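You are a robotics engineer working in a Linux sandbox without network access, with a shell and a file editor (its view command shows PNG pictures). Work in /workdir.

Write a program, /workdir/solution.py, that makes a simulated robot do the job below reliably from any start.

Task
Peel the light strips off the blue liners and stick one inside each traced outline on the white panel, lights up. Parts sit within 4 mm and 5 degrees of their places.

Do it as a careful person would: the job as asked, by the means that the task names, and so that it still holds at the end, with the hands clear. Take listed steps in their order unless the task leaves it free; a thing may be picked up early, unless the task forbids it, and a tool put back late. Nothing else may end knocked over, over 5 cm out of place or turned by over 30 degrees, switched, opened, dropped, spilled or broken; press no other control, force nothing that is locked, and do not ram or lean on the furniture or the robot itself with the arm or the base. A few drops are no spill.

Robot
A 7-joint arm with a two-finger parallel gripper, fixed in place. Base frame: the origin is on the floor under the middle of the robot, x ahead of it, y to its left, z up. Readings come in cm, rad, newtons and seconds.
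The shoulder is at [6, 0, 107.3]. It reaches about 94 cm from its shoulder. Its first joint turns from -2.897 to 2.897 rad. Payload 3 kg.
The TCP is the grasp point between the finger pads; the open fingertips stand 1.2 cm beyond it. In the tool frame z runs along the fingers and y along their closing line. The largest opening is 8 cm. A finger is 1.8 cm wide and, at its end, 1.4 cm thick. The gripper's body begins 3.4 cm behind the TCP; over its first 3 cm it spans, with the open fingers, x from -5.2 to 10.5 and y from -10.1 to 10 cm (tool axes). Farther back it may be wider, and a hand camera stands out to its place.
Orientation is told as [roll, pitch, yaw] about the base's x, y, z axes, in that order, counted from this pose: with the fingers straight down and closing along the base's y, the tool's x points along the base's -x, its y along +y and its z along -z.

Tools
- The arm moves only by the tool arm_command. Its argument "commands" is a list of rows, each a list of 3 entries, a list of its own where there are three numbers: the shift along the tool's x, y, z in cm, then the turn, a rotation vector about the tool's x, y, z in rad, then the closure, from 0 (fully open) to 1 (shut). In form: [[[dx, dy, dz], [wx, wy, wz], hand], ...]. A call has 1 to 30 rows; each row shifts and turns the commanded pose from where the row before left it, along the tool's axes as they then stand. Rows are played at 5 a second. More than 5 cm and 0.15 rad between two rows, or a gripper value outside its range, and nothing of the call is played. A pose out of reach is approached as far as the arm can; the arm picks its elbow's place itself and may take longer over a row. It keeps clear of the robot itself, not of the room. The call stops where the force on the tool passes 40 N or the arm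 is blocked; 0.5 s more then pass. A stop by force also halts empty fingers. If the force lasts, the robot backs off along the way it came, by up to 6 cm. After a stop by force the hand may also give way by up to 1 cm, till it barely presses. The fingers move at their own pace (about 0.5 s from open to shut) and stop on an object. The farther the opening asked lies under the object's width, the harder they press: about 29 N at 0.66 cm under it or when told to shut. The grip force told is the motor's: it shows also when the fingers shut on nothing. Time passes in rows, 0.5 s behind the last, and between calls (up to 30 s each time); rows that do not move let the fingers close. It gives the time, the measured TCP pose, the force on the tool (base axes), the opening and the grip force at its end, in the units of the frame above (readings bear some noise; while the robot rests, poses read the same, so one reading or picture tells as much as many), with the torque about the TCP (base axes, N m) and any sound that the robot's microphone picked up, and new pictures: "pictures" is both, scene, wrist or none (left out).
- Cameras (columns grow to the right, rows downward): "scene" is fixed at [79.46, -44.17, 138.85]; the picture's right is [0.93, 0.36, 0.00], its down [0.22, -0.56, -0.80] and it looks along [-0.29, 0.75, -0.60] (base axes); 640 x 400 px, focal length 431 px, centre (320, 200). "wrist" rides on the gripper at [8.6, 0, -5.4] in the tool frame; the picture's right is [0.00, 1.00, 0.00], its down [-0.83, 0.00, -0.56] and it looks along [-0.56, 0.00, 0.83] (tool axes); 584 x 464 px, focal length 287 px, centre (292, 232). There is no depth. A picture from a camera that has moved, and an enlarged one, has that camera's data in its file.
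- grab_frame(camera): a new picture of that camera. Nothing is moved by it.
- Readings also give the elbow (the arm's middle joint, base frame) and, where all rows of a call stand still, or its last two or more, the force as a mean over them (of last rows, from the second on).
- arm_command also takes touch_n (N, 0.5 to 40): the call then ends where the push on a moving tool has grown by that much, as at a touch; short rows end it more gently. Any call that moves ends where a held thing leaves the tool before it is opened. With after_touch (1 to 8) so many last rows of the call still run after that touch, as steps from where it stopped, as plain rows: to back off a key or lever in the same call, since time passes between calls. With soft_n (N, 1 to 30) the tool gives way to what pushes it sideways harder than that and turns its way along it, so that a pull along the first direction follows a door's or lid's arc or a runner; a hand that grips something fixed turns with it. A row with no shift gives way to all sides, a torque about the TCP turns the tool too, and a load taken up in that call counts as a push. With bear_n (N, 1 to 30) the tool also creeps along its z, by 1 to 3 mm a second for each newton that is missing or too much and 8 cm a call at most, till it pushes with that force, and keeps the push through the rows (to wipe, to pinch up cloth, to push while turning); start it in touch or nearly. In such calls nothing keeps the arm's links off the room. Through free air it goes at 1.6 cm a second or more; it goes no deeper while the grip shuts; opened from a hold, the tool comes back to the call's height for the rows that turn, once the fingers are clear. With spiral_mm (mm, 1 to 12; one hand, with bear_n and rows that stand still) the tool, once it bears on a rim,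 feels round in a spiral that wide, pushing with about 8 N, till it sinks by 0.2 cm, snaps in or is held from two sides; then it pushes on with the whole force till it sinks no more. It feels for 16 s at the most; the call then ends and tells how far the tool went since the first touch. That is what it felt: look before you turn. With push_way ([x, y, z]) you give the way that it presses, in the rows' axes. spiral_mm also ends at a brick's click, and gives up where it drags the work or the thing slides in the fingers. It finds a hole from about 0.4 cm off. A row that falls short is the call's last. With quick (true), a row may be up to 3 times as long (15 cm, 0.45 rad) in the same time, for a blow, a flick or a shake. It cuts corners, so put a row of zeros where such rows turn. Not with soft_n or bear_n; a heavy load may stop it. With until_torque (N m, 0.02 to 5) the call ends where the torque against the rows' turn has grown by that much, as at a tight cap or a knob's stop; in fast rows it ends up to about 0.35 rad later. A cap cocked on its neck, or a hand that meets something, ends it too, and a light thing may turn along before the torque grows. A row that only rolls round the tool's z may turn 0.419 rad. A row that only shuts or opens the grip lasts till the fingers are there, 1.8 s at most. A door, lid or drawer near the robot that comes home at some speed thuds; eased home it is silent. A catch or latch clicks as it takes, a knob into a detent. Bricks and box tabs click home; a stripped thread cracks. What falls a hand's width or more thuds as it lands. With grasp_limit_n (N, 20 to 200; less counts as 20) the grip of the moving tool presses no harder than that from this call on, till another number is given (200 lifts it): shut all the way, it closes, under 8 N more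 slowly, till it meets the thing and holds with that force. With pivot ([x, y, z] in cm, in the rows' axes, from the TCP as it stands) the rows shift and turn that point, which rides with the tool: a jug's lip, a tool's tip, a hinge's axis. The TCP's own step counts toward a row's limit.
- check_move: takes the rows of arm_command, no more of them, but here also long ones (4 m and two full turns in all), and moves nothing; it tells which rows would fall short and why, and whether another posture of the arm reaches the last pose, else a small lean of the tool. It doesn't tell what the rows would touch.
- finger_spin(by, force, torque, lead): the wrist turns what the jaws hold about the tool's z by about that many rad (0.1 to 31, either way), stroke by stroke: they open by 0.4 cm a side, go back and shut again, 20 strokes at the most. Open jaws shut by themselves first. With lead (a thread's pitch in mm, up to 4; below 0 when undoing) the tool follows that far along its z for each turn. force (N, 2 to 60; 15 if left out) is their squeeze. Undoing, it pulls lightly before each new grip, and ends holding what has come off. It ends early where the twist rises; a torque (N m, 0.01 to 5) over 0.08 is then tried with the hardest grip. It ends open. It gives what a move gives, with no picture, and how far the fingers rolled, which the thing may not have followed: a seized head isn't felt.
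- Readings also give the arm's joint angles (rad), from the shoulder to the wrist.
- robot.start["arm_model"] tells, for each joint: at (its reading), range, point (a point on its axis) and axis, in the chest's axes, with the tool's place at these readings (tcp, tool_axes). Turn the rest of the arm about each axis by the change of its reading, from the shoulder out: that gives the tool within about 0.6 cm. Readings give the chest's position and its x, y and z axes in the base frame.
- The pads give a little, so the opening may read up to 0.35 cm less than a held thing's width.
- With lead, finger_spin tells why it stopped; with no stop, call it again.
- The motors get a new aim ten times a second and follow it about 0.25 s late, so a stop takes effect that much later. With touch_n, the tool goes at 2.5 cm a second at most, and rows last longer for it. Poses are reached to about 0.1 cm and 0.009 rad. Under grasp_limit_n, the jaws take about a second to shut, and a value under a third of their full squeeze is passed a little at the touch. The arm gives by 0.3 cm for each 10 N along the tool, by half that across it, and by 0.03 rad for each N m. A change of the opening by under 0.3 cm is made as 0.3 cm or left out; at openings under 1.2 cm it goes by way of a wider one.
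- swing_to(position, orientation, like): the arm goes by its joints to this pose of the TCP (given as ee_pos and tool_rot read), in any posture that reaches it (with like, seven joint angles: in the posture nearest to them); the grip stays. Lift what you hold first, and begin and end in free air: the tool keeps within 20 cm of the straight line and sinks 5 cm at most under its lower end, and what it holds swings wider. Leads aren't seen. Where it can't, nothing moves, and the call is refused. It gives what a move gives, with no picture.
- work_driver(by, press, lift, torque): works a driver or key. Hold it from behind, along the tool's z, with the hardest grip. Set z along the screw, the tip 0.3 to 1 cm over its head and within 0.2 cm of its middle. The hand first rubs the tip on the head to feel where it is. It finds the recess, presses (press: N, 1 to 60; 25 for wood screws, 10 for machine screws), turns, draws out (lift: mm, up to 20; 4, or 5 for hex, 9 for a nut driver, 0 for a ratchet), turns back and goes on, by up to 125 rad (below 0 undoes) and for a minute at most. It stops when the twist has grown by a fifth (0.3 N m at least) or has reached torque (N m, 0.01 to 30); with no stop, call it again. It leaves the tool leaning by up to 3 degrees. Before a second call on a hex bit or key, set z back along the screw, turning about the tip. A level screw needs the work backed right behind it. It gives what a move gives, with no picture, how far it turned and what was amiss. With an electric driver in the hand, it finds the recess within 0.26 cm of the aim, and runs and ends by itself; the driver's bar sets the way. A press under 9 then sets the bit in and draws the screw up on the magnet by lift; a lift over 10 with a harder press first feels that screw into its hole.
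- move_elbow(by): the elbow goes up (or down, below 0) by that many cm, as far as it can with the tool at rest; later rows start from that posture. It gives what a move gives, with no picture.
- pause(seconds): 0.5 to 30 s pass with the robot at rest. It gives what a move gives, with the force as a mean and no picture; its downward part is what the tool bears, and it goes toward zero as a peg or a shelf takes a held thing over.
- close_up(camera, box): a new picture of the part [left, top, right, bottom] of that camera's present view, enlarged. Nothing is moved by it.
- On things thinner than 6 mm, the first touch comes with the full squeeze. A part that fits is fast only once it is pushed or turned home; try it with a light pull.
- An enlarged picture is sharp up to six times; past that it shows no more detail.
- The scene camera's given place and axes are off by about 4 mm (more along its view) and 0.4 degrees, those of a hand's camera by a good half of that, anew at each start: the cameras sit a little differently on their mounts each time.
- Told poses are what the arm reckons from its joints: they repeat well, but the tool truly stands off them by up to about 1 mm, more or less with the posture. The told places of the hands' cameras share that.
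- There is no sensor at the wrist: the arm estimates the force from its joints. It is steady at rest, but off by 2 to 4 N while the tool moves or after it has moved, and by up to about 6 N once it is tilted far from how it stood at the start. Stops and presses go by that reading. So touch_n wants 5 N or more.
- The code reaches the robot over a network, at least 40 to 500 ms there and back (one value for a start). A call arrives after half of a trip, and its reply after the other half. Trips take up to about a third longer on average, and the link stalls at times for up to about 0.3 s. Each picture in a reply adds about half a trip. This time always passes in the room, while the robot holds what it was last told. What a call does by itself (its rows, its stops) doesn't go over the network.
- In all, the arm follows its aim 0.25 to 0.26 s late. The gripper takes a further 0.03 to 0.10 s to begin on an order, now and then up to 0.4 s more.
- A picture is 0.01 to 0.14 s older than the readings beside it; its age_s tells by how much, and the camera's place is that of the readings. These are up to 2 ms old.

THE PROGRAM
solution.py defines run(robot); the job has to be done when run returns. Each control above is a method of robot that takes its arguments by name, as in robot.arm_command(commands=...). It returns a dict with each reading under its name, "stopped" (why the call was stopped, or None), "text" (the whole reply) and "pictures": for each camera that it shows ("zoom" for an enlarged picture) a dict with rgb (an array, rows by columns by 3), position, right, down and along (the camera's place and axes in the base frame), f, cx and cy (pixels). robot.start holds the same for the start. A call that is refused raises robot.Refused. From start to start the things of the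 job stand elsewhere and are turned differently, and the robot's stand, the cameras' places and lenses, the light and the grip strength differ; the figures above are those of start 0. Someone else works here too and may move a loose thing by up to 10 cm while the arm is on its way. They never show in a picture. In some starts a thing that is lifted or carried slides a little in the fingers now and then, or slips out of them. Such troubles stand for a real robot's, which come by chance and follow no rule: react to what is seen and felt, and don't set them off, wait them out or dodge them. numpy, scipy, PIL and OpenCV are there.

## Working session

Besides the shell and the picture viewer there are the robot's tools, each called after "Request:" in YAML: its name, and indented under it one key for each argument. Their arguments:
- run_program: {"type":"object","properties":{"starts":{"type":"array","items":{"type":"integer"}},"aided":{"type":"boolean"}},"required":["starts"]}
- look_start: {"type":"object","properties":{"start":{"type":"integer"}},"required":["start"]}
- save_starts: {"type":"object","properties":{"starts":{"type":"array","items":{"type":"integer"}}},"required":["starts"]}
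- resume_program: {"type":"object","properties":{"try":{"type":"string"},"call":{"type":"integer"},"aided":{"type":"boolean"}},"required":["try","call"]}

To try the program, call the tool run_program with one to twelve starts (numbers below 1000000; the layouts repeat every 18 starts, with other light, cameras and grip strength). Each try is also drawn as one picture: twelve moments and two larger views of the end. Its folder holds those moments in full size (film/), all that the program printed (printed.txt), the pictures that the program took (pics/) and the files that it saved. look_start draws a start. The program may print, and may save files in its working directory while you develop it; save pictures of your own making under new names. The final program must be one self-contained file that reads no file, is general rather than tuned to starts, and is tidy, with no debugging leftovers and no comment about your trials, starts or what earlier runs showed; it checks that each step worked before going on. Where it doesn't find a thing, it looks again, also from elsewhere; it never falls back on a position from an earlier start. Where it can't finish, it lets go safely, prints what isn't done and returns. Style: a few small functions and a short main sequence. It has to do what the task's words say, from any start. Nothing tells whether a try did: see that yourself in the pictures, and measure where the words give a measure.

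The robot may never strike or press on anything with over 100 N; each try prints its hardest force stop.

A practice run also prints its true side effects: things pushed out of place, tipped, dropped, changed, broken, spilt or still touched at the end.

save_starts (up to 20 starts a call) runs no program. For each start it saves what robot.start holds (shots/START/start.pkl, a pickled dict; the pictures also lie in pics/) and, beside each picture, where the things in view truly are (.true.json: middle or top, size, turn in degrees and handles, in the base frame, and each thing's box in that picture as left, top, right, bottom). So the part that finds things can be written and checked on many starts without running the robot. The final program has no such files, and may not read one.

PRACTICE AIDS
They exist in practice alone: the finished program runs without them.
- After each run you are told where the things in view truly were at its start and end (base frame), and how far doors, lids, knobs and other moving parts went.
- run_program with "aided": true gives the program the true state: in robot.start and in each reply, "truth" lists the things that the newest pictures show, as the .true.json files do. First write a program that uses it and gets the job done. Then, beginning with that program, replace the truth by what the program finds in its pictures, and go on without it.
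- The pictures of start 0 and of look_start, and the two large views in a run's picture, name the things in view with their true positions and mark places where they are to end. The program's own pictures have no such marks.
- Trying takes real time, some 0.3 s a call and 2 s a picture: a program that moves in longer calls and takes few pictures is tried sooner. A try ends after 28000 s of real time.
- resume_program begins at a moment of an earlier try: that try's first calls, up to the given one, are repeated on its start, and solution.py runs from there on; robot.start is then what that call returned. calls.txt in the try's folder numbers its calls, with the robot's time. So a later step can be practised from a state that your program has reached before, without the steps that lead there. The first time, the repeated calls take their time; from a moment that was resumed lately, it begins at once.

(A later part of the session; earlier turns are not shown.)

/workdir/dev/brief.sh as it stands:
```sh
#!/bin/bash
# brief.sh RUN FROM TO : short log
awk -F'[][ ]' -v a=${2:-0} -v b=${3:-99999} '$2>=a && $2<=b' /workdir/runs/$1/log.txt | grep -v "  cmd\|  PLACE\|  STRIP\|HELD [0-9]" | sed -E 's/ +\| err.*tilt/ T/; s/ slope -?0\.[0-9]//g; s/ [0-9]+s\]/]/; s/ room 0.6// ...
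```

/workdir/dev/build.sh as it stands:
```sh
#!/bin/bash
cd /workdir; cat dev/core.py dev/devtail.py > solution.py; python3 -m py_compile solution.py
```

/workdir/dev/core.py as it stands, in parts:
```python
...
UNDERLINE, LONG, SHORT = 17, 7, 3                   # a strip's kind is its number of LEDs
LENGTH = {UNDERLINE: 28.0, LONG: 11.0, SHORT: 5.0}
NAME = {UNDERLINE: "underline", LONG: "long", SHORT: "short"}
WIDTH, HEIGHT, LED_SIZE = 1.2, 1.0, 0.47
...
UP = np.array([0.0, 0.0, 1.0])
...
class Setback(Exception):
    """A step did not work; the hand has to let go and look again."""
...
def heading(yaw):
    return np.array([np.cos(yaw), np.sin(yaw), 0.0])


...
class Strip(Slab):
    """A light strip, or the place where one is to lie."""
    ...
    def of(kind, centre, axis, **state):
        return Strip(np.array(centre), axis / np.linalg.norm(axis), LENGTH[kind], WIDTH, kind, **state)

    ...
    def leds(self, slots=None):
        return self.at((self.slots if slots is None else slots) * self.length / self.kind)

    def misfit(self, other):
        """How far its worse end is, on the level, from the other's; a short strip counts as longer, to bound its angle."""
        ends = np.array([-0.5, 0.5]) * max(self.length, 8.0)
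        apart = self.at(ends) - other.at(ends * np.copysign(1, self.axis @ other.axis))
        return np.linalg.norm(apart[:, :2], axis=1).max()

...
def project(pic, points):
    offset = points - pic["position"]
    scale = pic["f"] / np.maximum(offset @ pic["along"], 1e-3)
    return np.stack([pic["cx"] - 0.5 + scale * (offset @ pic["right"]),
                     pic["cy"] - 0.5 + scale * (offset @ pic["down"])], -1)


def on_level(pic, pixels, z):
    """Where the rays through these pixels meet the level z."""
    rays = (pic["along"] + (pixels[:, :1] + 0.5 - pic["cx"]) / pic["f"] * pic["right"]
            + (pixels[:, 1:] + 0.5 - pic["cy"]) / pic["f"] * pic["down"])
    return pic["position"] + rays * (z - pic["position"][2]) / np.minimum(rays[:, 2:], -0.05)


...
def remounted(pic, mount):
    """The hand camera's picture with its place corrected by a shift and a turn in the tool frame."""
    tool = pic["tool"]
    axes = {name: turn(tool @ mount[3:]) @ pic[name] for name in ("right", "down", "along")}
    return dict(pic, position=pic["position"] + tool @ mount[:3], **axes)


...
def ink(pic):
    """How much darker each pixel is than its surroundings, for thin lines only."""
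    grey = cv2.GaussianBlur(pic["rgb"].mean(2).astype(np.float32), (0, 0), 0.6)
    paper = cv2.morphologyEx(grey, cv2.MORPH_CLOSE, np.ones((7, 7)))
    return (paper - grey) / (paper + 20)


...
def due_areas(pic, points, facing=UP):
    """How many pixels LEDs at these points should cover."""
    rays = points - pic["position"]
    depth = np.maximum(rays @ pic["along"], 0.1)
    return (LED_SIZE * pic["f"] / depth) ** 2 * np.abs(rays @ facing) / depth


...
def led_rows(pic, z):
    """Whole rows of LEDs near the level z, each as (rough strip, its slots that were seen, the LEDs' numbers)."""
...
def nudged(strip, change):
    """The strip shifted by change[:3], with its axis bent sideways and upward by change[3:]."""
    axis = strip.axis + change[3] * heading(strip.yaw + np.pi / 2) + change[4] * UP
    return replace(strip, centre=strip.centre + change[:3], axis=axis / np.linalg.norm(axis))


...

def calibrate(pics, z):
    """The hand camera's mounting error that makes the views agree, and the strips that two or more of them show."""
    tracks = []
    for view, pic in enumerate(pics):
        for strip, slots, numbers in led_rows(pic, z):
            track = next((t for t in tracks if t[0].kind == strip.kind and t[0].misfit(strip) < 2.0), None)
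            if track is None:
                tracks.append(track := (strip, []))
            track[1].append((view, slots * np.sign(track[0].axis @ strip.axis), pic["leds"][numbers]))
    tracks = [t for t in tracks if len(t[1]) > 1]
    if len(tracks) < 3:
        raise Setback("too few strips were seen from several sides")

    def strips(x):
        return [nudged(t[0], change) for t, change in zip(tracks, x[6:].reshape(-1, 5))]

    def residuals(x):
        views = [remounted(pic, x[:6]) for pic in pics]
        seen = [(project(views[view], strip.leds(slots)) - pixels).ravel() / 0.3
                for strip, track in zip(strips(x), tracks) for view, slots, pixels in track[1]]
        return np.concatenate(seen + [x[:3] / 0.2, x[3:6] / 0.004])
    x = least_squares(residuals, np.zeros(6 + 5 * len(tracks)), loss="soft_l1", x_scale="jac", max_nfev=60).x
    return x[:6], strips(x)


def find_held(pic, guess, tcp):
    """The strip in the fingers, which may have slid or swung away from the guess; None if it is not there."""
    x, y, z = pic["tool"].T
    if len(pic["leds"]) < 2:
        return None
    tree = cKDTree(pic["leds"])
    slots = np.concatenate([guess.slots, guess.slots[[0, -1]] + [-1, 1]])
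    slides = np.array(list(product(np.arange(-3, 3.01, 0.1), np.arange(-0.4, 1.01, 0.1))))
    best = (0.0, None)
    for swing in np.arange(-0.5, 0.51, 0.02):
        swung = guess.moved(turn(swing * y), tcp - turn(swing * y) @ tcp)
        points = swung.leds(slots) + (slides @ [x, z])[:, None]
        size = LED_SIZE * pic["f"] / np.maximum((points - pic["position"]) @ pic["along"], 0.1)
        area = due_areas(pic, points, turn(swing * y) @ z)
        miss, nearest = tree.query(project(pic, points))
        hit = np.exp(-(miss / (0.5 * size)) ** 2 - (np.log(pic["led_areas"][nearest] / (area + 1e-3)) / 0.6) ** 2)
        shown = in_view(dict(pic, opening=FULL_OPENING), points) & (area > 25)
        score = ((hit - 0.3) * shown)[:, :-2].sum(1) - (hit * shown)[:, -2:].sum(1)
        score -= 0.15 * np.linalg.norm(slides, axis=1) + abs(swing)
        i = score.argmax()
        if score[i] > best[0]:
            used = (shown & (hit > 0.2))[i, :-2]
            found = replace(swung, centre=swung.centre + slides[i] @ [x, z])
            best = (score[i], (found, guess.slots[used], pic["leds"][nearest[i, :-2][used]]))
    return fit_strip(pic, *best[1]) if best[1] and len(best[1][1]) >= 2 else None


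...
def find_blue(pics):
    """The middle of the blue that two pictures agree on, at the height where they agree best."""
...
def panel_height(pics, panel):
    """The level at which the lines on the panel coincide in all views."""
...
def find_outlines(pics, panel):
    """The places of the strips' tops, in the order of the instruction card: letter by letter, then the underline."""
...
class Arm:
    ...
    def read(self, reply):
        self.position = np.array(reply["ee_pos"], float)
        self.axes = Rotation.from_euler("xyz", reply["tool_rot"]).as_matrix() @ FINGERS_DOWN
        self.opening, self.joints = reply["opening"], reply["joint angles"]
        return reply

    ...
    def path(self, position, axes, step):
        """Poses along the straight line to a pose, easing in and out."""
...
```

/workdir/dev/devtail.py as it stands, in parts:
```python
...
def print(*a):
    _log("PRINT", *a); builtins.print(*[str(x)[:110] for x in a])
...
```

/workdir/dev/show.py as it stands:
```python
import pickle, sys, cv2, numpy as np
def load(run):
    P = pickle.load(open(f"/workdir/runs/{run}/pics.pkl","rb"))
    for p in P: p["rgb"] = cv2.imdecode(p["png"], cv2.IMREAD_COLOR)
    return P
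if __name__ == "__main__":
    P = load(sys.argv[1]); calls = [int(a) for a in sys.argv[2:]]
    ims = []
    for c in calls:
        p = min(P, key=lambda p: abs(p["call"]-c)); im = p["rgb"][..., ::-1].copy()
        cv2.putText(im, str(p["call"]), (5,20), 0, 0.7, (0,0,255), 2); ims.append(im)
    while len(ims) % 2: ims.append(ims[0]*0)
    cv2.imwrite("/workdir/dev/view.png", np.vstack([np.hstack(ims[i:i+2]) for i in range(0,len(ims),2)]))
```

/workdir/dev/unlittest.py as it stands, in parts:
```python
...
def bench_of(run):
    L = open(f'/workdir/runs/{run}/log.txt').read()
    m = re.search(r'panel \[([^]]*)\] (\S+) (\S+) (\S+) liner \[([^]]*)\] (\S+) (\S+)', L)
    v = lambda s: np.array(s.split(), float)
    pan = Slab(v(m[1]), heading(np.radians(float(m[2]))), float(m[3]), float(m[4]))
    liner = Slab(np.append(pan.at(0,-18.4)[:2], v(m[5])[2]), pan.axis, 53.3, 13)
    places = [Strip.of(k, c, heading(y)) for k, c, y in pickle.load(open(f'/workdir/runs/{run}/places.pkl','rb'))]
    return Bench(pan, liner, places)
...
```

```bash
cd /workdir; head -c 6000 runs/020_start6/log.txt | cut -c1-200; echo; grep -n "SURVEY" runs/020_*/log.txt | cut -c1-250; python3 dev/show.py 020_start6 0 8 11 14 17 20; python3 - <<'E'
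import pickle
P=pickle.load(open('/workdir/runs/020_start6/pics.pkl','rb'))
print([p['call'] for p in P][:25])
E
```

```text
[1 2s]   cmd 1 [42.19, 23.71, 109.29] [0.0, -0.002, 0.0] F [-1.0, -1.2, -0.1] op 8.0 q [0.578, -0.367, 0.002, 2.4, 0.0, 1.107, 0.579] 
[2 3s]   cmd 2 [42.19, 23.71, 112.85] [0.002, -0.002, 0.0] F [-1.6, 1.9, -0.6] op 8.0 q [0.574, -0.389, 0.005, 2.33, 0.002, 1.201, 0.579] 
[3 5s]   cmd 8 [52.54, 29.41, 112.79] [0.002, 0.304, 0.567] F [-1.9, -0.8, -1.4] op 8.0 q [0.585, 0.175, -0.024, 1.655, 0.003, 1.616, -0.007] 
[6 10s]   cmd 15 [32.89, 36.09, 91.0] [0.0, -0.005, -0.719] F [-2.0, 0.8, 0.9] op 8.0 q [0.75, -0.01, 0.18, 2.559, -0.005, 0.592, 1.655] 
[9 12s]   cmd 2 [32.87, 36.03, 94.8] [-0.001, -0.004, -0.717] F [-0.9, 1.7, -0.5] op 8.0 q [0.75, -0.099, 0.183, 2.539, 0.023, 0.702, 1.63] 
[10 15s]   cmd 11 [62.36, 10.24, 94.71] [0.003, 0.304, 0.178] F [-0.6, 0.0, -1.5] op 8.0 q [0.36, 0.387, -0.201, 1.834, 0.079, 1.232, -0.052] 
[13 19s]   cmd 9 [40.61, 33.32, 91.3] [0.002, 0.575, 0.784] F [-0.3, -1.4, -4.0] op 8.0 q [0.688, 0.349, 0.087, 1.99, -0.031, 1.377, 0.009] 
[16 21s]   cmd 2 [40.59, 33.32, 94.25] [0.003, 0.573, 0.782] F [-2.9, 0.1, -2.6] op 8.0 q [0.684, 0.304, 0.091, 1.974, -0.026, 1.438, 0.007] 
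[17 23s]   cmd 8 [22.38, 52.99, 94.08] [0.0, 0.408, 1.281] F [0.1, -1.6, -2.2] op 8.0 q [1.012, 0.417, 0.29, 1.815, -0.11, 1.337, 0.07] 
[20 28s]   cmd 13 [42.66, 24.93, 91.01] [0.004, -0.003, 2.285] F [-1.5, 1.8, 1.3] op 8.0 q [0.529, -0.026, 0.068, 2.58, 0.009, 0.592, -1.696] 
[23 33s]   cmd 15 [36.3, 29.01, 89.96] [-0.004, -0.103, 0.78] F [-0.5, -2.5, 1.6] op 8.0 q [0.531, -0.087, 0.244, 2.73, 0.047, 0.393, -0.049] 
[26 37s]   cmd 6 [37.03, 51.64, 87.85] [0.0, 0.167, 0.777] F [-1.0, -0.4, -1.7] op 8.0 q [0.761, 0.506, 0.281, 1.876, -0.119, 0.942, 0.319] 
[29 40s]   cmd 5 [48.06, 40.68, 87.82] [0.004, 0.173, 0.784] F [-0.3, -0.1, 0.3] op 8.0 q [0.567, 0.459, 0.215, 1.941, -0.117, 0.927, 0.065] 
[32 43s]   cmd 5 [58.97, 29.69, 87.73] [0.003, 0.173, 0.784] F [0.1, 0.3, -1.4] op 8.0 q [0.394, 0.51, 0.138, 1.85, -0.133, 0.958, -0.176] 
[34 44s] SURVEY cpu 9 mount [ 3.84 -0.18  4.24] [  1.59 -12.14  -2.29] panel [48.98 41.65 74.09] -45.23 57.3 22.5 liner [35.39 28.2  73.03] 57.3 13.8 10 7
[34 44s]   PLACE 7[34.05 57.21 75.09] yaw 64.6 slope 0.0
[34 44s]   PLACE 7[37.14 53.92 75.09] yaw 34.2 slope 0.0
[34 44s]   PLACE 7[40.64 50.9  75.09] yaw 67.9 slope 0.0
[34 44s]   PLACE 7[43.54 47.11 75.09] yaw 38.2 slope 0.0
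[34 44s]   PLACE 3[48.89 43.39 75.09] yaw 48.7 slope 0.0
[34 44s]   PLACE 3[51.18 38.51 75.09] yaw 44.4 slope 0.0
[34 44s]   PLACE 7[55.24 36.52 75.09] yaw 79.1 slope 0.0
[34 44s]   PLACE 7[58.93 32.97 75.09] yaw 39.1 slope 0.0
[34 44s]   PLACE 3[60.91 23.55 75.09] yaw -41.9 slope 0.0
[34 44s]   PLACE 7[62.15 28.99 75.09] yaw 36.1 slope 0.0
[34 44s]   STRIP 17[72.59 16.04 78.16] yaw 29.7 slope -1.6  | err [-1.31 -0.26  2.86] 0.7 tilt 0
[34 44s]   STRIP 3[51.82 16.94 73.82] yaw 112.0 slope 2.0  | err [ 1.22  0.24 -1.48] 2.0 tilt 0
[34 44s]   STRIP 3[56.9  13.57 74.18] yaw 37.4 slope 1.0  | err [ 6.3  -3.13 -1.12] -72.6 tilt 0
[34 44s]   STRIP 7[13.68 51.54 73.37] yaw 48.7 slope 6.6  | err [ 0.38  0.34 -1.63] 3.7 tilt 0
[34 44s]   STRIP 3[16.88 49.42 73.99] yaw 72.6 slope 0.0  | err [ 0.58  0.32 -1.01] 4.6 tilt 0
[34 44s]   STRIP 3[37.98 15.42 73.91] yaw 155.9 slope -0.4  | err [ 1.58  0.62 -1.09] 5.9 tilt 0
[34 44s]   STRIP 7[40.66 23.47 73.37] yaw 46.2 slope 9.7  | err [ 0.76  0.17 -1.93] 1.2 tilt 0
[34 44s] SEARCH for [7, 7, 7, 7, 7]
[35 52s]   cmd 3 [59.09, 37.12, 92.38] [-0.003, 0.297, 0.691] F [-0.4, -0.3, -0.9] op 8.0 q [0.501, 0.639, 0.15, 1.489, -0.113, 1.318, -0.012] 
[37 53s] UNLIT 7[49.24 42.06 75.09] yaw 52.0 slope 0.0 | err [15.24 12.86 -0.21] 7.0 tilt 0 cpu 0.4
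[37 53s] UNLIT 7[52.75 39.15 75.09] yaw -129.8 slope 0.0 | err [12.85 15.85 -0.21] 5.2 tilt 0 cpu 0.4
[38 57s]   cmd 4 [50.55, 28.56, 92.41] [0.004, 0.302, 0.669] F [0.9, -0.1, -2.1] op 8.0 q [0.429, 0.298, 0.155, 2.032, -0.073, 1.119, -0.04] 
[41 61s]   cmd 7 [73.55, 22.49, 92.34] [-0.002, 0.302, 0.55] F [-0.6, 0.3, 0.1] op 8.0 q [0.311, 0.904, 0.051, 1.026, -0.101, 1.51, -0.182] 
[43 62s] UNLIT 7[59.59 31.15 75.09] yaw -126.1 slope 0.0 | err [19.69  7.85 -0.21] 8.9 tilt 0 cpu 0.2
[44 65s]   cmd 4 [65.16, 13.81, 92.45] [0.007, 0.298, 0.496] F [0.4, 0.9, 0.0] op 8.0 q [0.22, 0.504, 0.033, 1.703, -0.086, 1.227, -0.202] 
[47 68s]   cmd 7 [42.19, 20.13, 92.23] [-0.009, 0.293, 0.63] F [-1.1, -0.6, -1.3] op 8.0 q [0.353, -0.005, 0.169, 2.457, -0.047, 0.981, -0.079] 
[49 70s] SEARCH ended [] ['7[49.24 42.06 75.09] yaw 52.0 slope 0.0 | err [15.24 12.86 -0.21] 7.0 tilt 0', '7[52.75 39.15 75.09] yaw -129.8 slope 0.0 | err [12.85 15.85 -0.21] 5.2 tilt 0', '7[59.59 31.
[50 71s]   cmd 1 [42.22, 20.14, 92.23] [-0.007, 0.295, 0.63] F [-1.0, -1.0, -1.5] op 2.39 q [0.351, -0.003, 0.169, 2.454, -0.045, 0.984, -0.08] 
[51 73s]   cmd 7 [27.89, 33.93, 80.53] [0.002, 0.003, 0.888] F [-1.0, 0.0, 1.4] op 2.39 q [0.654, 0.215, 0.29, 2.691, -0.236, 0.253, 0.279] 
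[54 76s]   cmd 2 [26.77, 32.58, 86.47] [-0.004, -0.004, 0.888] F [-0.1, -0.7, -0.6] op 2.39 q [0.592, -0.042, 0.422, 2.775, 0.037, 0.401, 0.091] 
[56 77s] INSPECT None None  misfit None map 13 expected 7[28.01 34.05 73.97] yaw 51.0 slope 7.5
[57 78s]   cmd 2 [31.04, 31.33, 80.64] [0.004, 0.0, 0.881] F [-1.7, -0.1, 1.0] op 2.39 q [0.543, 0.208, 0.298, 2.704, -0.236, 0.248, 0.185] 
[60 80s]   cmd 2 [29.66, 29.81, 86.61] [0.006, 0.0, 0.872] F [-1.1, 0.6, 0.9] op 2.39 q [0.485, -0.061, 0.428, 2.791, 0.075, 0.407, -0.03] 
[62 82s] INSPECT None None  misfit None map 12 expected 7[31.02 31.29 74.16] yaw 50.1 slope 7.8
[63 83s]   cmd 2 [34.16, 28.46, 80.89] [0.0, 0.01, 0.867] F [-2.6, -1.0, 0.6] op 2.39 q [0.496, 0.194, 0.255, 2.702, -0.188, 0.265, 0.059] 
[66 86s]   cmd 2 [32.65, 27.05, 86.8] [0.002, -0.004, 0.857] F [-0.6, -0.3, 1.1] op 2.39 q [0.457, -0.068, 0.349, 2.794, 0.065, 0.41, -0.112] 
[68 87s] INSPECT None None  misfit None map 11 expected 7[34.03 28.55 74.33] yaw 49.4 slope 7.9
[68 87s] SEARCH for [7]
[69 

runs/020_start3/log.txt:15:[34 46s] SURVEY cpu 8 mount [-0.08  0.03 -0.22] [-0.04 -0.2  -0.09] panel [45.22 51.46 74.97] -45.0 54.1 21.1 liner [32.28 38.14 74.25] 53.5 13.0 13 13
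runs/020_start4/log.txt:15:[34 49s] SURVEY cpu 8 mount [-0.42  0.28  0.31] [ 0.28  0.1  -0.1 ] panel [52.2  44.37 74.92] -45.0 54.0 21.1 liner [39.08 31.25 74.2 ] 53.3 13.0 13 13
runs/020_start5/log.txt:15:[34 48s] SURVEY cpu 9 mount [ 0.06 -0.22  0.18] [-0.28 -0.44 -0.17] panel [45.   44.37 74.95] -45.0 54.0 21.3 liner [32.19 31.06 74.25] 52.3 13.0 13 12
runs/020_start6/log.txt:15:[34 44s] SURVEY cpu 9 mount [ 3.84 -0.18  4.24] [  1.59 -12.14  -2.29] panel [48.98 41.65 74.09] -45.23 57.3 22.5 liner [35.39 28.2  73.03] 57.3 13.8 10 7
runs/020_start7/log.txt:15:[34 46s] SURVEY cpu 9 mount [ 0.39  0.02 -0.2 ] [ 0.16 -0.24 -0.03] panel [59.01 51.4  74.79] -45.0 54.1 21.1 liner [45.95 38.46 74.17] 53.0 13.3 13 13
runs/020_start8/log.txt:15:[34 52s] SURVEY cpu 7 mount [-0.21  0.12  0.1 ] [ 0.08 -0.12  0.01] panel [51.94 37.21 74.83] -45.0 54.1 21.1 liner [39.   24.15 74.23] 52.5 13.0 13 12
[5, 8, 12, 15, 19, 22, 25, 28, 31, 34, 37, 40, 43, 46, 49, 53, 56, 59, 62, 65, 68, 72, 76, 79, 82]
```

View /workdir/dev/view.png

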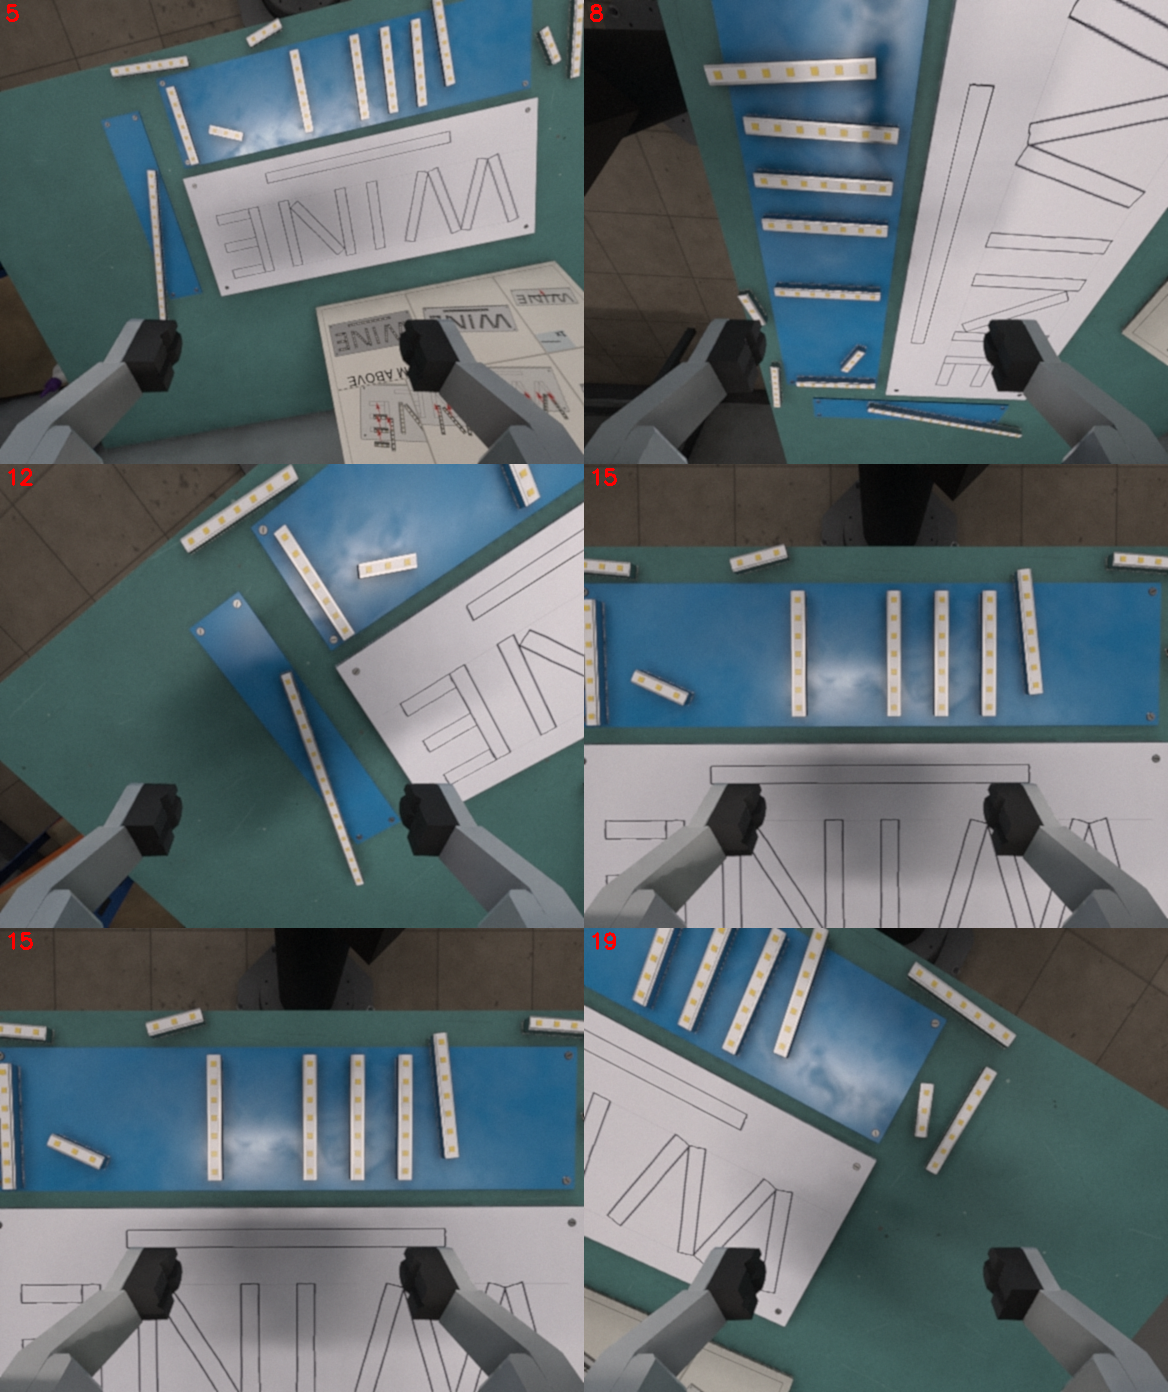

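```bash
cd /workdir; cat > dev/caltest.py <<'E'
import sys; sys.path.insert(0,'/workdir/dev')
from core import *
import core
from show import load
np.set_printoptions(suppress=True, precision=2, linewidth=200)
run=sys.argv[1]
P=load(run)[:7]; pics=P[1:7]
import pickle,json
st=pickle.load(open(f'/workdir/shots/{run.split("start")[1]}/start.pkl','rb'))
blue=find_blue([st['pictures']['scene'],dict(st['pictures']['wrist'])]); print(blue)
z=blue[2]+0.5
for v,p in enumerate(pics):
    for s,slots,n in led_rows(p,z): print(v,s.kind,s.centre,round(np.degrees(s.yaw)),len(n), np.median(p['led_areas'][n]/due_areas(p,s.leds(slots))).round(2))
m,S=calibrate(pics,z); print(m[:3],np.degrees(m[3:]))
for s in S: print(s.kind,s.centre,np.degrees(s.axis[2]))
E
python3 dev/caltest.py 020_start6
```

```text
[44.47 24.28 72.5 ]
0 7 [24.03 35.63 73.  ] -129 7 0.84
0 7 [28.34 34.26 73.  ] 45 7 0.84
0 7 [31.64 30.95 73.  ] 45 7 0.87
0 7 [34.93 27.63 73.  ] 45 7 0.95
0 7 [41.51 21.   73.  ] 45 7 1.28
0 7 [56.43  7.09 73.  ] 45 7 2.98
0 3 [53.35 13.64 73.  ] -70 3 1.84
0 3 [48.56  1.91 73.  ] -50 3 2.43
1 17 [75.72 16.86 73.  ] 29 17 1.16
1 7 [53.32 11.   73.  ] 46 7 0.98
1 3 [50.43 17.3  73.  ] -70 3 1.1
2 7 [23.25 37.03 73.  ] 51 7 0.83
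2 7 [40.38 22.75 73.  ] 45 7 0.97
2 7 [33.92 29.23 73.  ] 45 7 0.95
2 7 [30.7  32.48 73.  ] 45 7 0.99
2 7 [27.47 35.71 73.  ] 45 7 0.9
2 3 [36.52 13.71 73.  ] -30 3 0.78
2 3 [52.02 15.53 73.  ] 110 3 0.83
2 3 [57.34 11.65 73.  ] 46 3 0.8
3 7 [10.05 41.   73.  ] 131 7 0.75
3 7 [12.88 51.68 73.  ] 45 7 0.82
3 3 [16.13 49.48 73.  ] 68 3 0.85
4 7 [39.03 24.   73.  ] 45 7 0.86
4 7 [32.46 30.63 73.  ] 45 7 1.11
4 7 [29.17 33.94 73.  ] 45 7 1.27
4 7 [25.89 37.23 73.  ] 45 7 1.47
4 7 [10.08 54.64 73.  ] 46 7 3.45
4 3 [35.27 14.63 73.  ] 150 3 0.76
4 3 [13.23 52.45 73.  ] 71 3 4.2
5 7 [41.39 23.41 73.  ] 45 7 0.81
5 7 [34.72 30.13 73.  ] 45 7 0.8
5 7 [31.39 33.47 73.  ] 45 7 0.82
5 7 [28.06 36.83 73.  ] 45 7 0.85
[ 3.84 -0.18  4.24] [  1.59 -12.14  -2.29]
7 [24.3  35.7  73.42] -7.8142497106309365
7 [28.1  34.65 73.71] 4.620429475060266
7 [31.24 31.66 74.04] 1.7220725327002728
7 [34.22 28.87 74.89] 0.3128872411903087
7 [40.29 23.43 74.  ] 6.437390531715857
3 [37.31 15.4  72.95] -3.391818158977783
```

```bash
cd /workdir; python3 - <<'E'
s=open('dev/core.py').read()
def sub(a,b,n=1):
    global s
    assert s.count(a)==n,(a,s.count(a))
    s=s.replace(a,b)
i=s.index('def calibrate(pics, z):'); j=s.index('def find_held(')
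s=s[:i]+'''def led_level(pics, rough):
    """The level of the strips' tops, told by how large their rows of LEDs look."""
    levels = []
    for pic, z in product(pics, rough + np.arange(-4, 5, 2)):
        for strip, slots, numbers in led_rows(pic, z):
            if strip.kind != SHORT:
                first, last = on_level(pic, pic["leds"][numbers[[0, -1]]], z)
                scale = np.ptp(slots) * strip.length / strip.kind / np.linalg.norm(last - first)
                levels.append(pic["position"][2] + scale * (z - pic["position"][2]))
    if not levels:
        raise Setback("no strips were seen")
    return np.median(levels)


def follow_strips(pics, z):
    """The strips that two or more views show, each as (rough strip, [(view, slots, pixels), ...])."""
    tracks = []
    for view, pic in enumerate(pics):
        for strip, slots, numbers in led_rows(pic, z):
            near = [t for t in tracks if t[0].kind == strip.kind and t[0].misfit(strip) < 1.4]
            track = min(near, key=lambda t: t[0].misfit(strip), default=(strip, []))
            track[1].append((view, slots * np.sign(track[0].axis @ strip.axis), pic["leds"][numbers]))
            if not near:
                tracks.append(track)
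    return [t for t in tracks if len(t[1]) > 1]


def calibrate(pics, rough):
    """The hand camera's mounting error that makes the views agree, and the strips that two or more of them show."""
    tracks = follow_strips(pics, led_level(pics, rough))
    if len(tracks) < 3:
        raise Setback("too few strips were seen from several sides")

    def strips(x):
        return [nudged(t[0], change) for t, change in zip(tracks, x[6:].reshape(-1, 5))]

    def residuals(x):
        views = [remounted(pic, x[:6]) for pic in pics]
        seen = [(project(views[view], strip.leds(slots)) - pixels).ravel() / 0.3
                for strip, track in zip(strips(x), tracks) for view, slots, pixels in track[1]]
        return np.concatenate(seen + [x[:3] / 0.2, x[3:6] / 0.004])
    x = np.zeros(6 + 5 * len(tracks))
    for loss in ("soft_l1", "cauchy"):
        x = least_squares(residuals, x, loss=loss, x_scale="jac", max_nfev=40).x
    if np.median(np.abs(residuals(x))) > 1.5 or np.abs(x[:3]).max() > 1.2 or np.abs(x[3:6]).max() > 0.03:
        raise Setback("the views of the strips do not agree")
    return x[:6], strips(x)


'''+s[j:]
open('dev/core.py','w').write(s)
E
cat > dev/caltest.py <<'E'
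import sys, time, re; sys.path.insert(0,'/workdir/dev')
from core import *
import core, pickle
np.set_printoptions(suppress=True, precision=2, linewidth=200)
ls = core.least_squares
def spy(*a, **k):
    r = ls(*a, **k); spy.last = r; return r
core.least_squares = spy
for run in sys.argv[1:]:
    P=pickle.load(open(f"/workdir/runs/{run}/pics.pkl","rb"))[:12]
    k=next(i for i,p in enumerate(P) if abs(p['position'][2]-99)<4)
    pics=[dict(p,rgb=np.zeros((464,584,3),np.uint8)) for p in P[k:k+6]]
    out=[]
    for z in (70.5,79):
        t=time.time()
        try:
            m,S=calibrate(pics,z); out.append(f"lvl {led_level(pics,z):.2f} {m[:3]}{np.degrees(m[3:])} n{len(S)} res {np.median(np.abs(spy.last.fun)):.2f} z75 {np.percentile([s.centre[2] for s in S],75):.2f} {time.time()-t:.0f}s")
        except Setback as e: out.append(str(e))
    print(run, out[0], '| same' if out[0][9:50]==out[1][9:50] else '\n   '+out[1])
E
python3 dev/caltest.py $(ls runs | grep "^0\(17\|18\|20\)")
```

```text
017_start0 lvl 75.48 [-0.06  0.25  0.28][ 0.01 -0.06  0.27] n8 res 0.23 z75 75.24 2s | same
017_start16 lvl 75.30 [-0.05 -0.04  0.19][-0.1  -0.16  0.06] n11 res 0.19 z75 75.20 2s | same
017_start2 lvl 75.66 [-0.37  0.14  0.49][-0.15 -0.07 -0.02] n10 res 0.18 z75 75.19 2s | same
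017_start9 lvl 75.27 [-0.12  0.03  0.1 ][ 0.05 -0.02  0.02] n10 res 0.16 z75 75.17 2s | same
018_start1 lvl 75.52 [-0.27 -0.01  0.29][-0.04  0.06  0.25] n9 res 0.18 z75 75.23 2s | same
018_start19 lvl 75.21 [-0.    0.14 -0.06][ 0.03  0.05 -0.02] n8 res 0.21 z75 75.26 2s | same
018_start25 lvl 75.30 [-0.04  0.06  0.13][-0.09 -0.1  -0.02] n12 res 0.18 z75 75.21 3s | same
020_start3 lvl 75.01 [-0.08  0.04 -0.22][-0.04 -0.21 -0.09] n10 res 0.18 z75 75.25 3s | same
020_start4 lvl 75.54 [-0.41  0.27  0.33][ 0.26  0.07 -0.11] n11 res 0.26 z75 75.20 3s | same
020_start5 lvl 75.29 [ 0.05 -0.23  0.15][-0.29 -0.41 -0.16] n11 res 0.25 z75 75.24 3s | same
020_start6 lvl 75.36 [ 0.21 -0.01  0.17][-0.13 -0.15 -0.2 ] n10 res 0.24 z75 75.21 2s | same
020_start7 lvl 74.79 [ 0.38  0.01 -0.21][ 0.15 -0.21 -0.04] n12 res 0.27 z75 75.17 3s | same
020_start8 lvl 75.17 [-0.15  0.16  0.11][ 0.16 -0.27 -0.01] n10 res 0.23 z75 75.19 2s | same
```

```bash
cd /workdir; ls runs/020_start7; ls runs/020_start7/film | head -20; tail -3 runs/020_start7/calls.txt; cat dev/truth.py | head -30; for r in 3 5 8; do echo == $r; bash dev/brief.sh 020_start$r 0 9999 150 | grep -v "^\[[0-9]*\] INSPECT [0-9]* *\[[^]]*\] [-0-9.]* lit T 0 misfit 0.[01] " | grep -v "INSPECT.*misfit [0-9][0-9]\|TAKE.*goal PLACE" ; done
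```

```text
calls.txt
film
film.png
log.txt
pics
pics.pkl
places.pkl
printed.txt
solution.py
00_0s.png
01_25s.png
02_53s.png
03_77s.png
04_101s.png
05_127s.png
06_167s.png
07_208s.png
08_258s.png
09_325s.png
10_402s.png
11_473s.png
374 468.7 s grab_frame
375 469.8 s arm_command
376 473.2 s arm_command
import json
def truth(s):
    return [t for t in json.load(open(f'/workdir/shots/{s}/pics/000_scene.true.json'))['things'] if 'strip' in t['name']]
== 3
[34] SURVEY
[247] PRINT stopped in row 4: the held thing left the tool; the commanded pose is now the measured one; looking again
[249] SEARCH for [3]
[254] UNLIT 3[13.7 54.9 75.2] -80.4 T 180
[254] SEARCH ended [] ['3[13.7 54.9 75.2] -80.4 T 180']
[282] UNLIT 3[13.7 54.9 75.2] -80.2 T 180
[282] TAKE 3[13.7 54.9 75.2] -80.2 cost 1.4 side goal ASIDE 3[11.9 47.8 75.2] -45.0
[294] ROLLED
[299] UNLIT 3[12.8 48.8 75.2] 134.9 T 90
[299] TAKE 3[12.8 48.8 75.2] 134.9 cost 1.5 side goal ASIDE 3[11.9 47.8 75.2] 135.0
[311] ROLLED
[391] REVIEW open 0 map 13
[393] PRINT 13 of 13 outlines hold their strips.
== 5
[34] SURVEY
[34] SEARCH for [7]
[49] SEARCH ended [] []
[297] INSPECT 3[61.1 30.9 75.8] -43.1 lit T 0 misfit 0.2 map 13 
[316] INSPECT 3[61.2 31.0 75.9] 133.7 lit T 0 misfit 0.2 map 13 
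[328] PRINT stopped in row 1: the held thing left the tool; the commanded pose is now the measured one; looking again
[330] SEARCH for [3]
[335] SEARCH ended [] []
[415] REVIEW open 0 map 13
[417] PRINT 13 of 13 outlines hold their strips.
== 8
[34] SURVEY
[34] SEARCH for [3]
[64] SEARCH ended [] []
[220] PLAN
[368] REVIEW open 1 map 13
[383] REVIEW open 1 map 13
[398] REVIEW open 0 map 13
[401] PRINT 13 of 13 outlines hold their strips.
```

View /workdir/runs/020_start7/film.png

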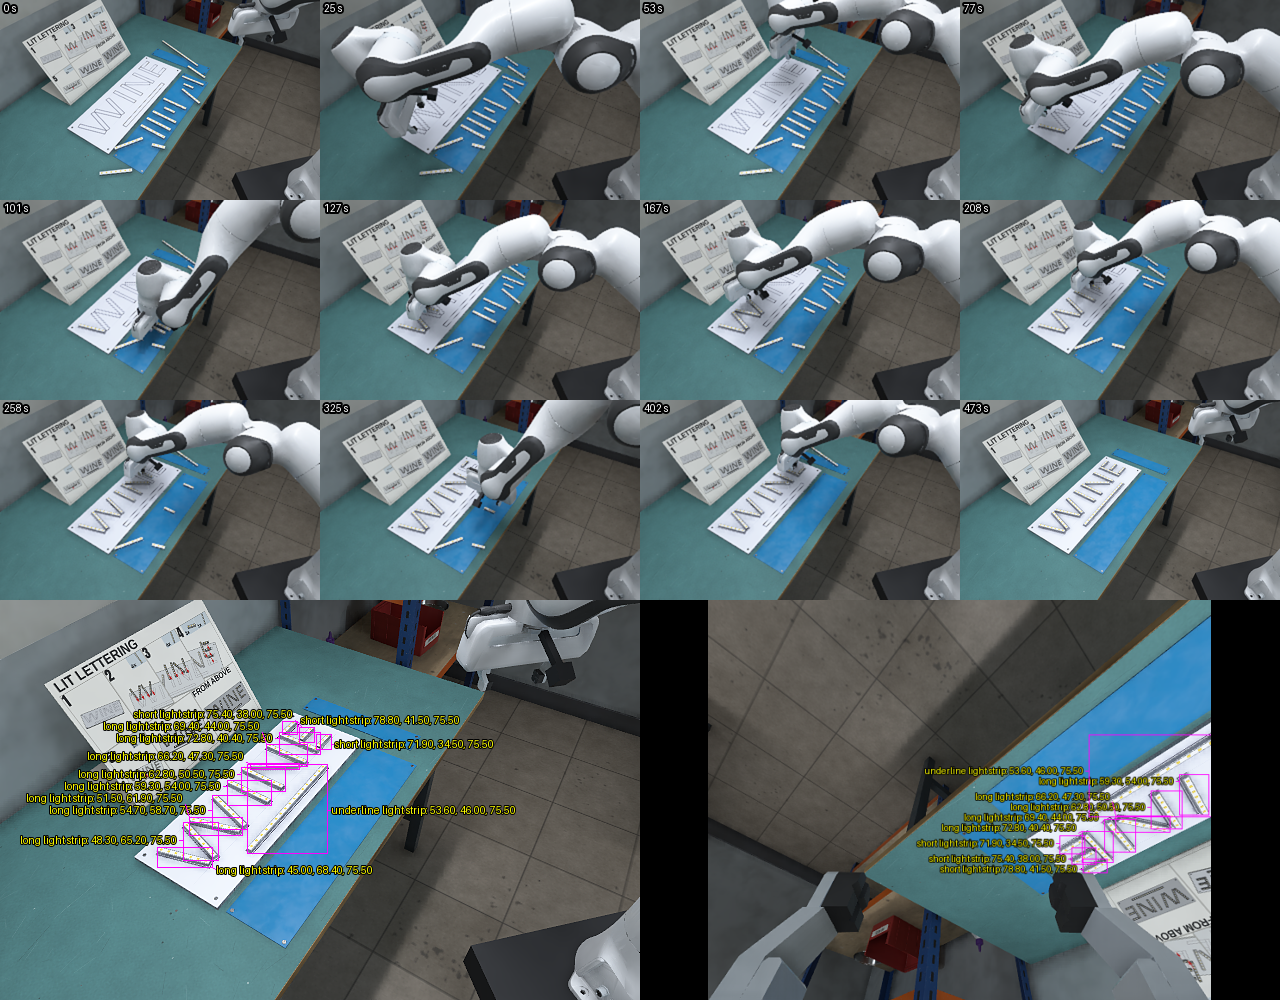

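```bash
cd /workdir; cat > dev/trueout.py <<'E'
import sys, re, pickle, json; sys.path.insert(0,'/workdir/dev')
from core import *
from show import load
from unlittest import bench_of
np.set_printoptions(suppress=True, precision=2, linewidth=200)
def refit(p):
    T=[t for t in p['truth'] if 'strip' in t['name'] and t['tilt']<0.6]
    pts=[];pix=[]
    for s,slots,n in led_rows(p,75.5):
        c=[t for t in T if abs(t['size'][0]-s.length)<0.1 and np.linalg.norm((np.array(t['centre'])-s.centre)[:2])<1.2]
        if not c: continue
        t=c[0]; ax=heading(np.radians(t['yaw'])); ax*=np.sign(ax@s.axis)
        pts.append(Strip.of(s.kind,np.array(t['centre'])+0.5*UP,ax).leds(slots)); pix.append(p['leds'][n])
    if len(pts)<2: return None
    n=len(pts); pts,pix=np.concatenate(pts),np.concatenate(pix)
    f=lambda x: np.concatenate([(project(remounted(p,x),pts)-pix).ravel()/1.0,x[:3]/0.15,x[3:]/0.003])
    r=least_squares(f,np.zeros(6),loss='soft_l1',x_scale='jac')
    return remounted(p,r.x),r.x,n
for run in sys.argv[1:]:
    P=load(run); b=bench_of(run); close=[]
    for p in P[7:10]:
        r=refit(p)
        if r: close.append(dict(r[0],ink=ink(p)))
    pan=replace(b.panel,centre=np.append(b.panel.centre[:2],75.0))
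    z=panel_height(close,pan)
    O=find_outlines(close,pan)
    d=np.array([min((o.centre-p.centre for o in O if o.kind==p.kind),key=np.linalg.norm) for p in b.places])
    e1,e2=pan.axis,np.cross(UP,pan.axis)
    e1=heading(np.radians(round(np.degrees(pan.yaw)/45)*45)); e2=np.cross(UP,e1)
    C=np.array([o.centre for o in O])
    print(run,len(close),len(O),'z',round(z,2),'true-est u',(d@e1).mean().round(2),'v',(d@e2).mean().round(2),'max',np.linalg.norm(d[:,:2],axis=1).max().round(2),'| mean u,v',(C@e1).mean().round(2),(C@e2).mean().round(2), 'underline',(C[-1]@e1).round(2),(C[-1]@e2).round(2))
    if run==sys.argv[1]: print(np.c_[(C-C[-1])@e1,(C-C[-1])@e2].T)
E
python3 dev/trueout.py 020_start3 020_start4 020_start5 020_start7 020_start8 017_start0 017_start16 017_start2 017_start9 018_start1 018_start19 018_start25; python3 - <<'E'
import pickle
P=pickle.load(open('/workdir/runs/020_start7/pics.pkl','rb'))
print(P[8]['truth'][:2])
E
```

```text
[{'name': 'long light strip', 'centre': [25.4, 61.2, 74.5], 'size': [11.0, 1.2, 1.0], 'yaw': -96.0, 'tilt': 0, 'foot_top_z': [74.0, 75.0]}, {'name': 'long light strip', 'centre': [53.3, 25.9, 74.8], 'size': [11.0, 1.2, 1.0], 'yaw': -154.0, 'tilt': 0, 'foot_top_z': [74.3, 75.3]}]Traceback (most recent call last):
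  File "/workdir/dev/trueout.py", line 26, in <module>
    O=find_outlines(close,pan)
  File "/workdir/dev/core.py", line 444, in find_outlines
    lines = line_map(pics, panel)
  File "/workdir/dev/core.py", line 416, in line_map
    lines = cv2.GaussianBlur(np.minimum(lines / (np.percentile(lines, 97) + 1e-6), 1).astype(np.float32), (0, 0), 1.4)
cv2.error: OpenCV(4.12.0) :-1: error: (-5:Bad argument) in function 'GaussianBlur'
> Overload resolution failed:
>  - src is not a numpy array, neither a scalar
>  - Expected Ptr<cv::UMat> for argument 'src'
```

```bash
cd /workdir; cat > dev/trueout.py <<'E'
import sys, re, pickle, json; sys.path.insert(0,'/workdir/dev')
from core import *
from show import load
from unlittest import bench_of
np.set_printoptions(suppress=True, precision=2, linewidth=200)
def pairs(p):
    T=[t for t in p['truth'] or [] if 'strip' in t['name'] and t['tilt']<0.6 and t['centre'][2]==75.5]
    pts=[];pix=[]
    for s,slots,n in led_rows(p,76):
        c=[t for t in T if abs(t['size'][0]-s.length)<0.1 and np.linalg.norm((np.array(t['centre'])-s.centre)[:2])<1.0]
        if not c: continue
        t=c[0]; ax=heading(np.radians(t['yaw'])); ax*=np.sign(ax@s.axis)
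        pts.append(Strip.of(s.kind,np.array(t['centre'])+0.5*UP,ax).leds(slots)); pix.append(p['leds'][n])
    return (p,np.concatenate(pts),np.concatenate(pix)) if pts else None
for run in sys.argv[1:]:
    P=load(run); b=bench_of(run)
    D=[d for d in map(pairs,[p for p in P[10:] if p['opening']>1.5]) if d]
    f=lambda x: np.concatenate([(project(remounted(p,x),pts)-pix).ravel() for p,pts,pix in D]+[x[:3]/0.15,x[3:]/0.003])
    x=least_squares(f,np.zeros(6),loss='soft_l1',x_scale='jac').x
    close=[dict(remounted(p,x),ink=ink(p)) for p in P[7:10]]
    pan=replace(b.panel,centre=np.append(b.panel.centre[:2],75.0))
    z=panel_height(close,pan)
    O=find_outlines(close,pan)
    d=np.array([min((o.centre-p.centre for o in O if o.kind==p.kind),key=np.linalg.norm) for p in b.places])
    e1=heading(np.radians(round(np.degrees(pan.yaw)/45)*45)); e2=np.cross(UP,e1)
    C=np.array([o.centre for o in O])
    print(run,len(D),len(O),'z',round(z,2),'true-est u',(d@e1).mean().round(2),'v',(d@e2).mean().round(2),'max',np.linalg.norm(d[:,:2],axis=1).max().round(2),'| mean u,v',(C@e1).mean().round(2),(C@e2).mean().round(2), 'underline',(C[-1]@e1).round(2),(C[-1]@e2).round(2), x[:3])
    if run==sys.argv[1]: print(np.c_[(C-C[-1])@e1,(C-C[-1])@e2].T)
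E
python3 dev/trueout.py 020_start3 020_start4 020_start5 020_start7 020_start8 017_start0 017_start16 017_start2 017_start9
```

```text
020_start3 18 13 z 75.02 true-est u -0.07 v -0.04 max 0.09 | mean u,v -1.3 69.45 underline -4.52 60.39 [-0.02 -0.01 -0.09]
[[-22.02 -17.41 -12.82  -8.23  -1.72   3.29   7.89  12.49  20.99  20.99  20.99  17.49   0.  ]
 [  9.82   9.81   9.81   9.81   9.83   9.84   9.81   9.8   14.73   9.82   4.9    9.8    0.  ]]
020_start4 20 13 z 75.04 true-est u 0.01 v -0.01 max 0.04 | mean u,v 8.74 69.47 underline 5.49 60.41 [ 0.   -0.03 -0.15]
020_start5 21 13 z 75.0 true-est u 0.0 v 0.03 max 0.07 | mean u,v 3.72 64.43 underline 0.49 55.37 [-0.11  0.   -0.13]
020_start7 23 13 z 75.04 true-est u -0.06 v 0.1 max 0.15 | mean u,v 8.7 79.43 underline 5.46 70.39 [-0.13  0.11 -0.33]
020_start8 26 13 z 75.04 true-est u 0.09 v 0.07 max 0.15 | mean u,v 13.73 64.45 underline 10.49 55.38 [ 0.01 -0.04 -0.21]
017_start0 36 13 z 75.04 true-est u 0.15 v 0.04 max 0.19 | mean u,v 13.73 74.48 underline 10.51 65.42 [ 0.02 -0.14 -0.1 ]
017_start16 21 13 z 75.06 true-est u -0.05 v 0.07 max 0.11 | mean u,v 13.75 79.46 underline 10.52 70.39 [-0.07  0.05 -0.24]
017_start2 27 11 z 75.0 true-est u -0.15 v -0.28 max 4.88 | mean u,v 10.96 63.89 underline 10.53 55.38 [-0.09 -0.02 -0.19]
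017_start9 66 13 z 75.02 true-est u 0.08 v 0.04 max 0.13 | mean u,v 18.71 74.45 underline 15.47 65.39 [-0.02 -0.04 -0.17]
```

```bash
cd /workdir; cat > dev/score.py <<'E'
import sys, pickle, numpy as np
np.set_printoptions(suppress=True, precision=2, linewidth=200)
PAT=[(11,-22,9.8,105.9),(11,-17.4,9.8,74.1),(11,-12.8,9.8,105.9),(11,-8.2,9.8,74.1),(11,-1.7,9.8,90),(11,3.3,9.8,90),(11,7.9,9.8,122.3),(11,12.5,9.8,90),(11,17.5,9.8,90),(5,21,4.9,0),(5,21,9.8,0),(5,21,14.7,0),(28,0,0,0)]
def score(T):
    """T: rows of (length, x, y, z, yaw)"""
    T=np.array(T,float); U=T[T[:,0]==28][0]
    yaw=-45 if abs((U[4]+45+90)%180-90)<20 else -90
    e1=np.array([np.cos(np.radians(yaw)),np.sin(np.radians(yaw))]); e2=np.array([-e1[1],e1[0]])
    u,v=T[:,1:3]@e1,T[:,1:3]@e2
    u0,v0=np.round((U[1:3]@e1-0.5)/5)*5+0.5,np.round((U[1:3]@e2-0.4)/5)*5+0.4
    out=[]
    for L,pu,pv,a in PAT:
        d=np.c_[u-u0-pu,v-v0-pv]; n=np.linalg.norm(d,axis=1)+100*(T[:,0]!=L); i=n.argmin()
        out.append([*d[i],n[i],(T[i,4]-yaw-a+90)%180-90,T[i,3]])
    o=np.array(out)
    ok=o[:,2].max()<0.4 and np.abs(o[:,3]).max()<5 and (o[:,4]==75.5).all()
    return f"{'OK ' if ok else 'BAD'} n={len(T)} origin {u0:.1f},{v0:.1f} bias {o[:,:2].mean(0)} worst {o[:,2].max():.2f} cm (#{o[:,2].argmax()}) {np.abs(o[:,3]).max():.1f} deg z {sorted(set(o[:,4].tolist()))}"
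if __name__=="__main__":
  for run in sys.argv[1:]:
    P=pickle.load(open(f"/workdir/runs/{run}/pics.pkl","rb")); T={}
    for p in P[-3:]:
        for t in p['truth'] or []:
            if 'strip' in t['name']: T[tuple(np.round(t['centre'][:2]))]=[t['size'][0],*t['centre'],t['yaw']]
    try: print(run,score(list(T.values())))
    except Exception as e: print(run,'?',e)
E
python3 dev/score.py 020_start3 020_start4 020_start5 020_start7 020_start8 017_start0 017_start16 017_start2 017_start9; bash dev/brief.sh 020_start8 350 410 150; python3 dev/show.py 020_start8 362 365 368 371
```

```text
020_start3 OK  n=13 origin -4.5,60.4 bias [0.04 0.03] worst 0.14 cm (#5) 0.9 deg z [75.5]
020_start4 OK  n=13 origin 5.5,60.4 bias [0.02 0.02] worst 0.16 cm (#10) 1.0 deg z [75.5]
020_start5 OK  n=13 origin 0.5,55.4 bias [-0.03  0.01] worst 0.20 cm (#10) 1.0 deg z [75.5]
020_start7 OK  n=13 origin 5.5,70.4 bias [-0.07 -0.03] worst 0.18 cm (#8) 1.0 deg z [75.5]
020_start8 OK  n=13 origin 10.5,55.4 bias [ 0.   -0.06] worst 0.15 cm (#3) 1.0 deg z [75.5]
017_start0 OK  n=13 origin 10.5,65.4 bias [-0.02 -0.03] worst 0.25 cm (#1) 1.0 deg z [75.5]
017_start16 OK  n=13 origin 10.5,70.4 bias [ 0.01 -0.02] worst 0.11 cm (#11) 1.0 deg z [75.5]
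017_start2 OK  n=13 origin 10.5,55.4 bias [-0.04  0.  ] worst 0.11 cm (#6) 2.0 deg z [75.5]
017_start9 OK  n=13 origin 15.5,65.4 bias [-0.01  0.01] worst 0.13 cm (#0) 0.9 deg z [75.5]
[358] INSPECT 17[46.5 31.7 75.7] -44.7 lit T 0 misfit 0.1 map 13 
[368] REVIEW open 1 map 13
[372] INSPECT 7[47.5 44.4 75.8] 29.1 lit T 0 misfit 0.1 map 13 
[383] REVIEW open 1 map 13
[387] INSPECT 7[47.5 44.4 75.8] 29.1 lit T 0 misfit 0.0 map 13 
[398] REVIEW open 0 map 13
[401] PRINT 13 of 13 outlines hold their strips.
```

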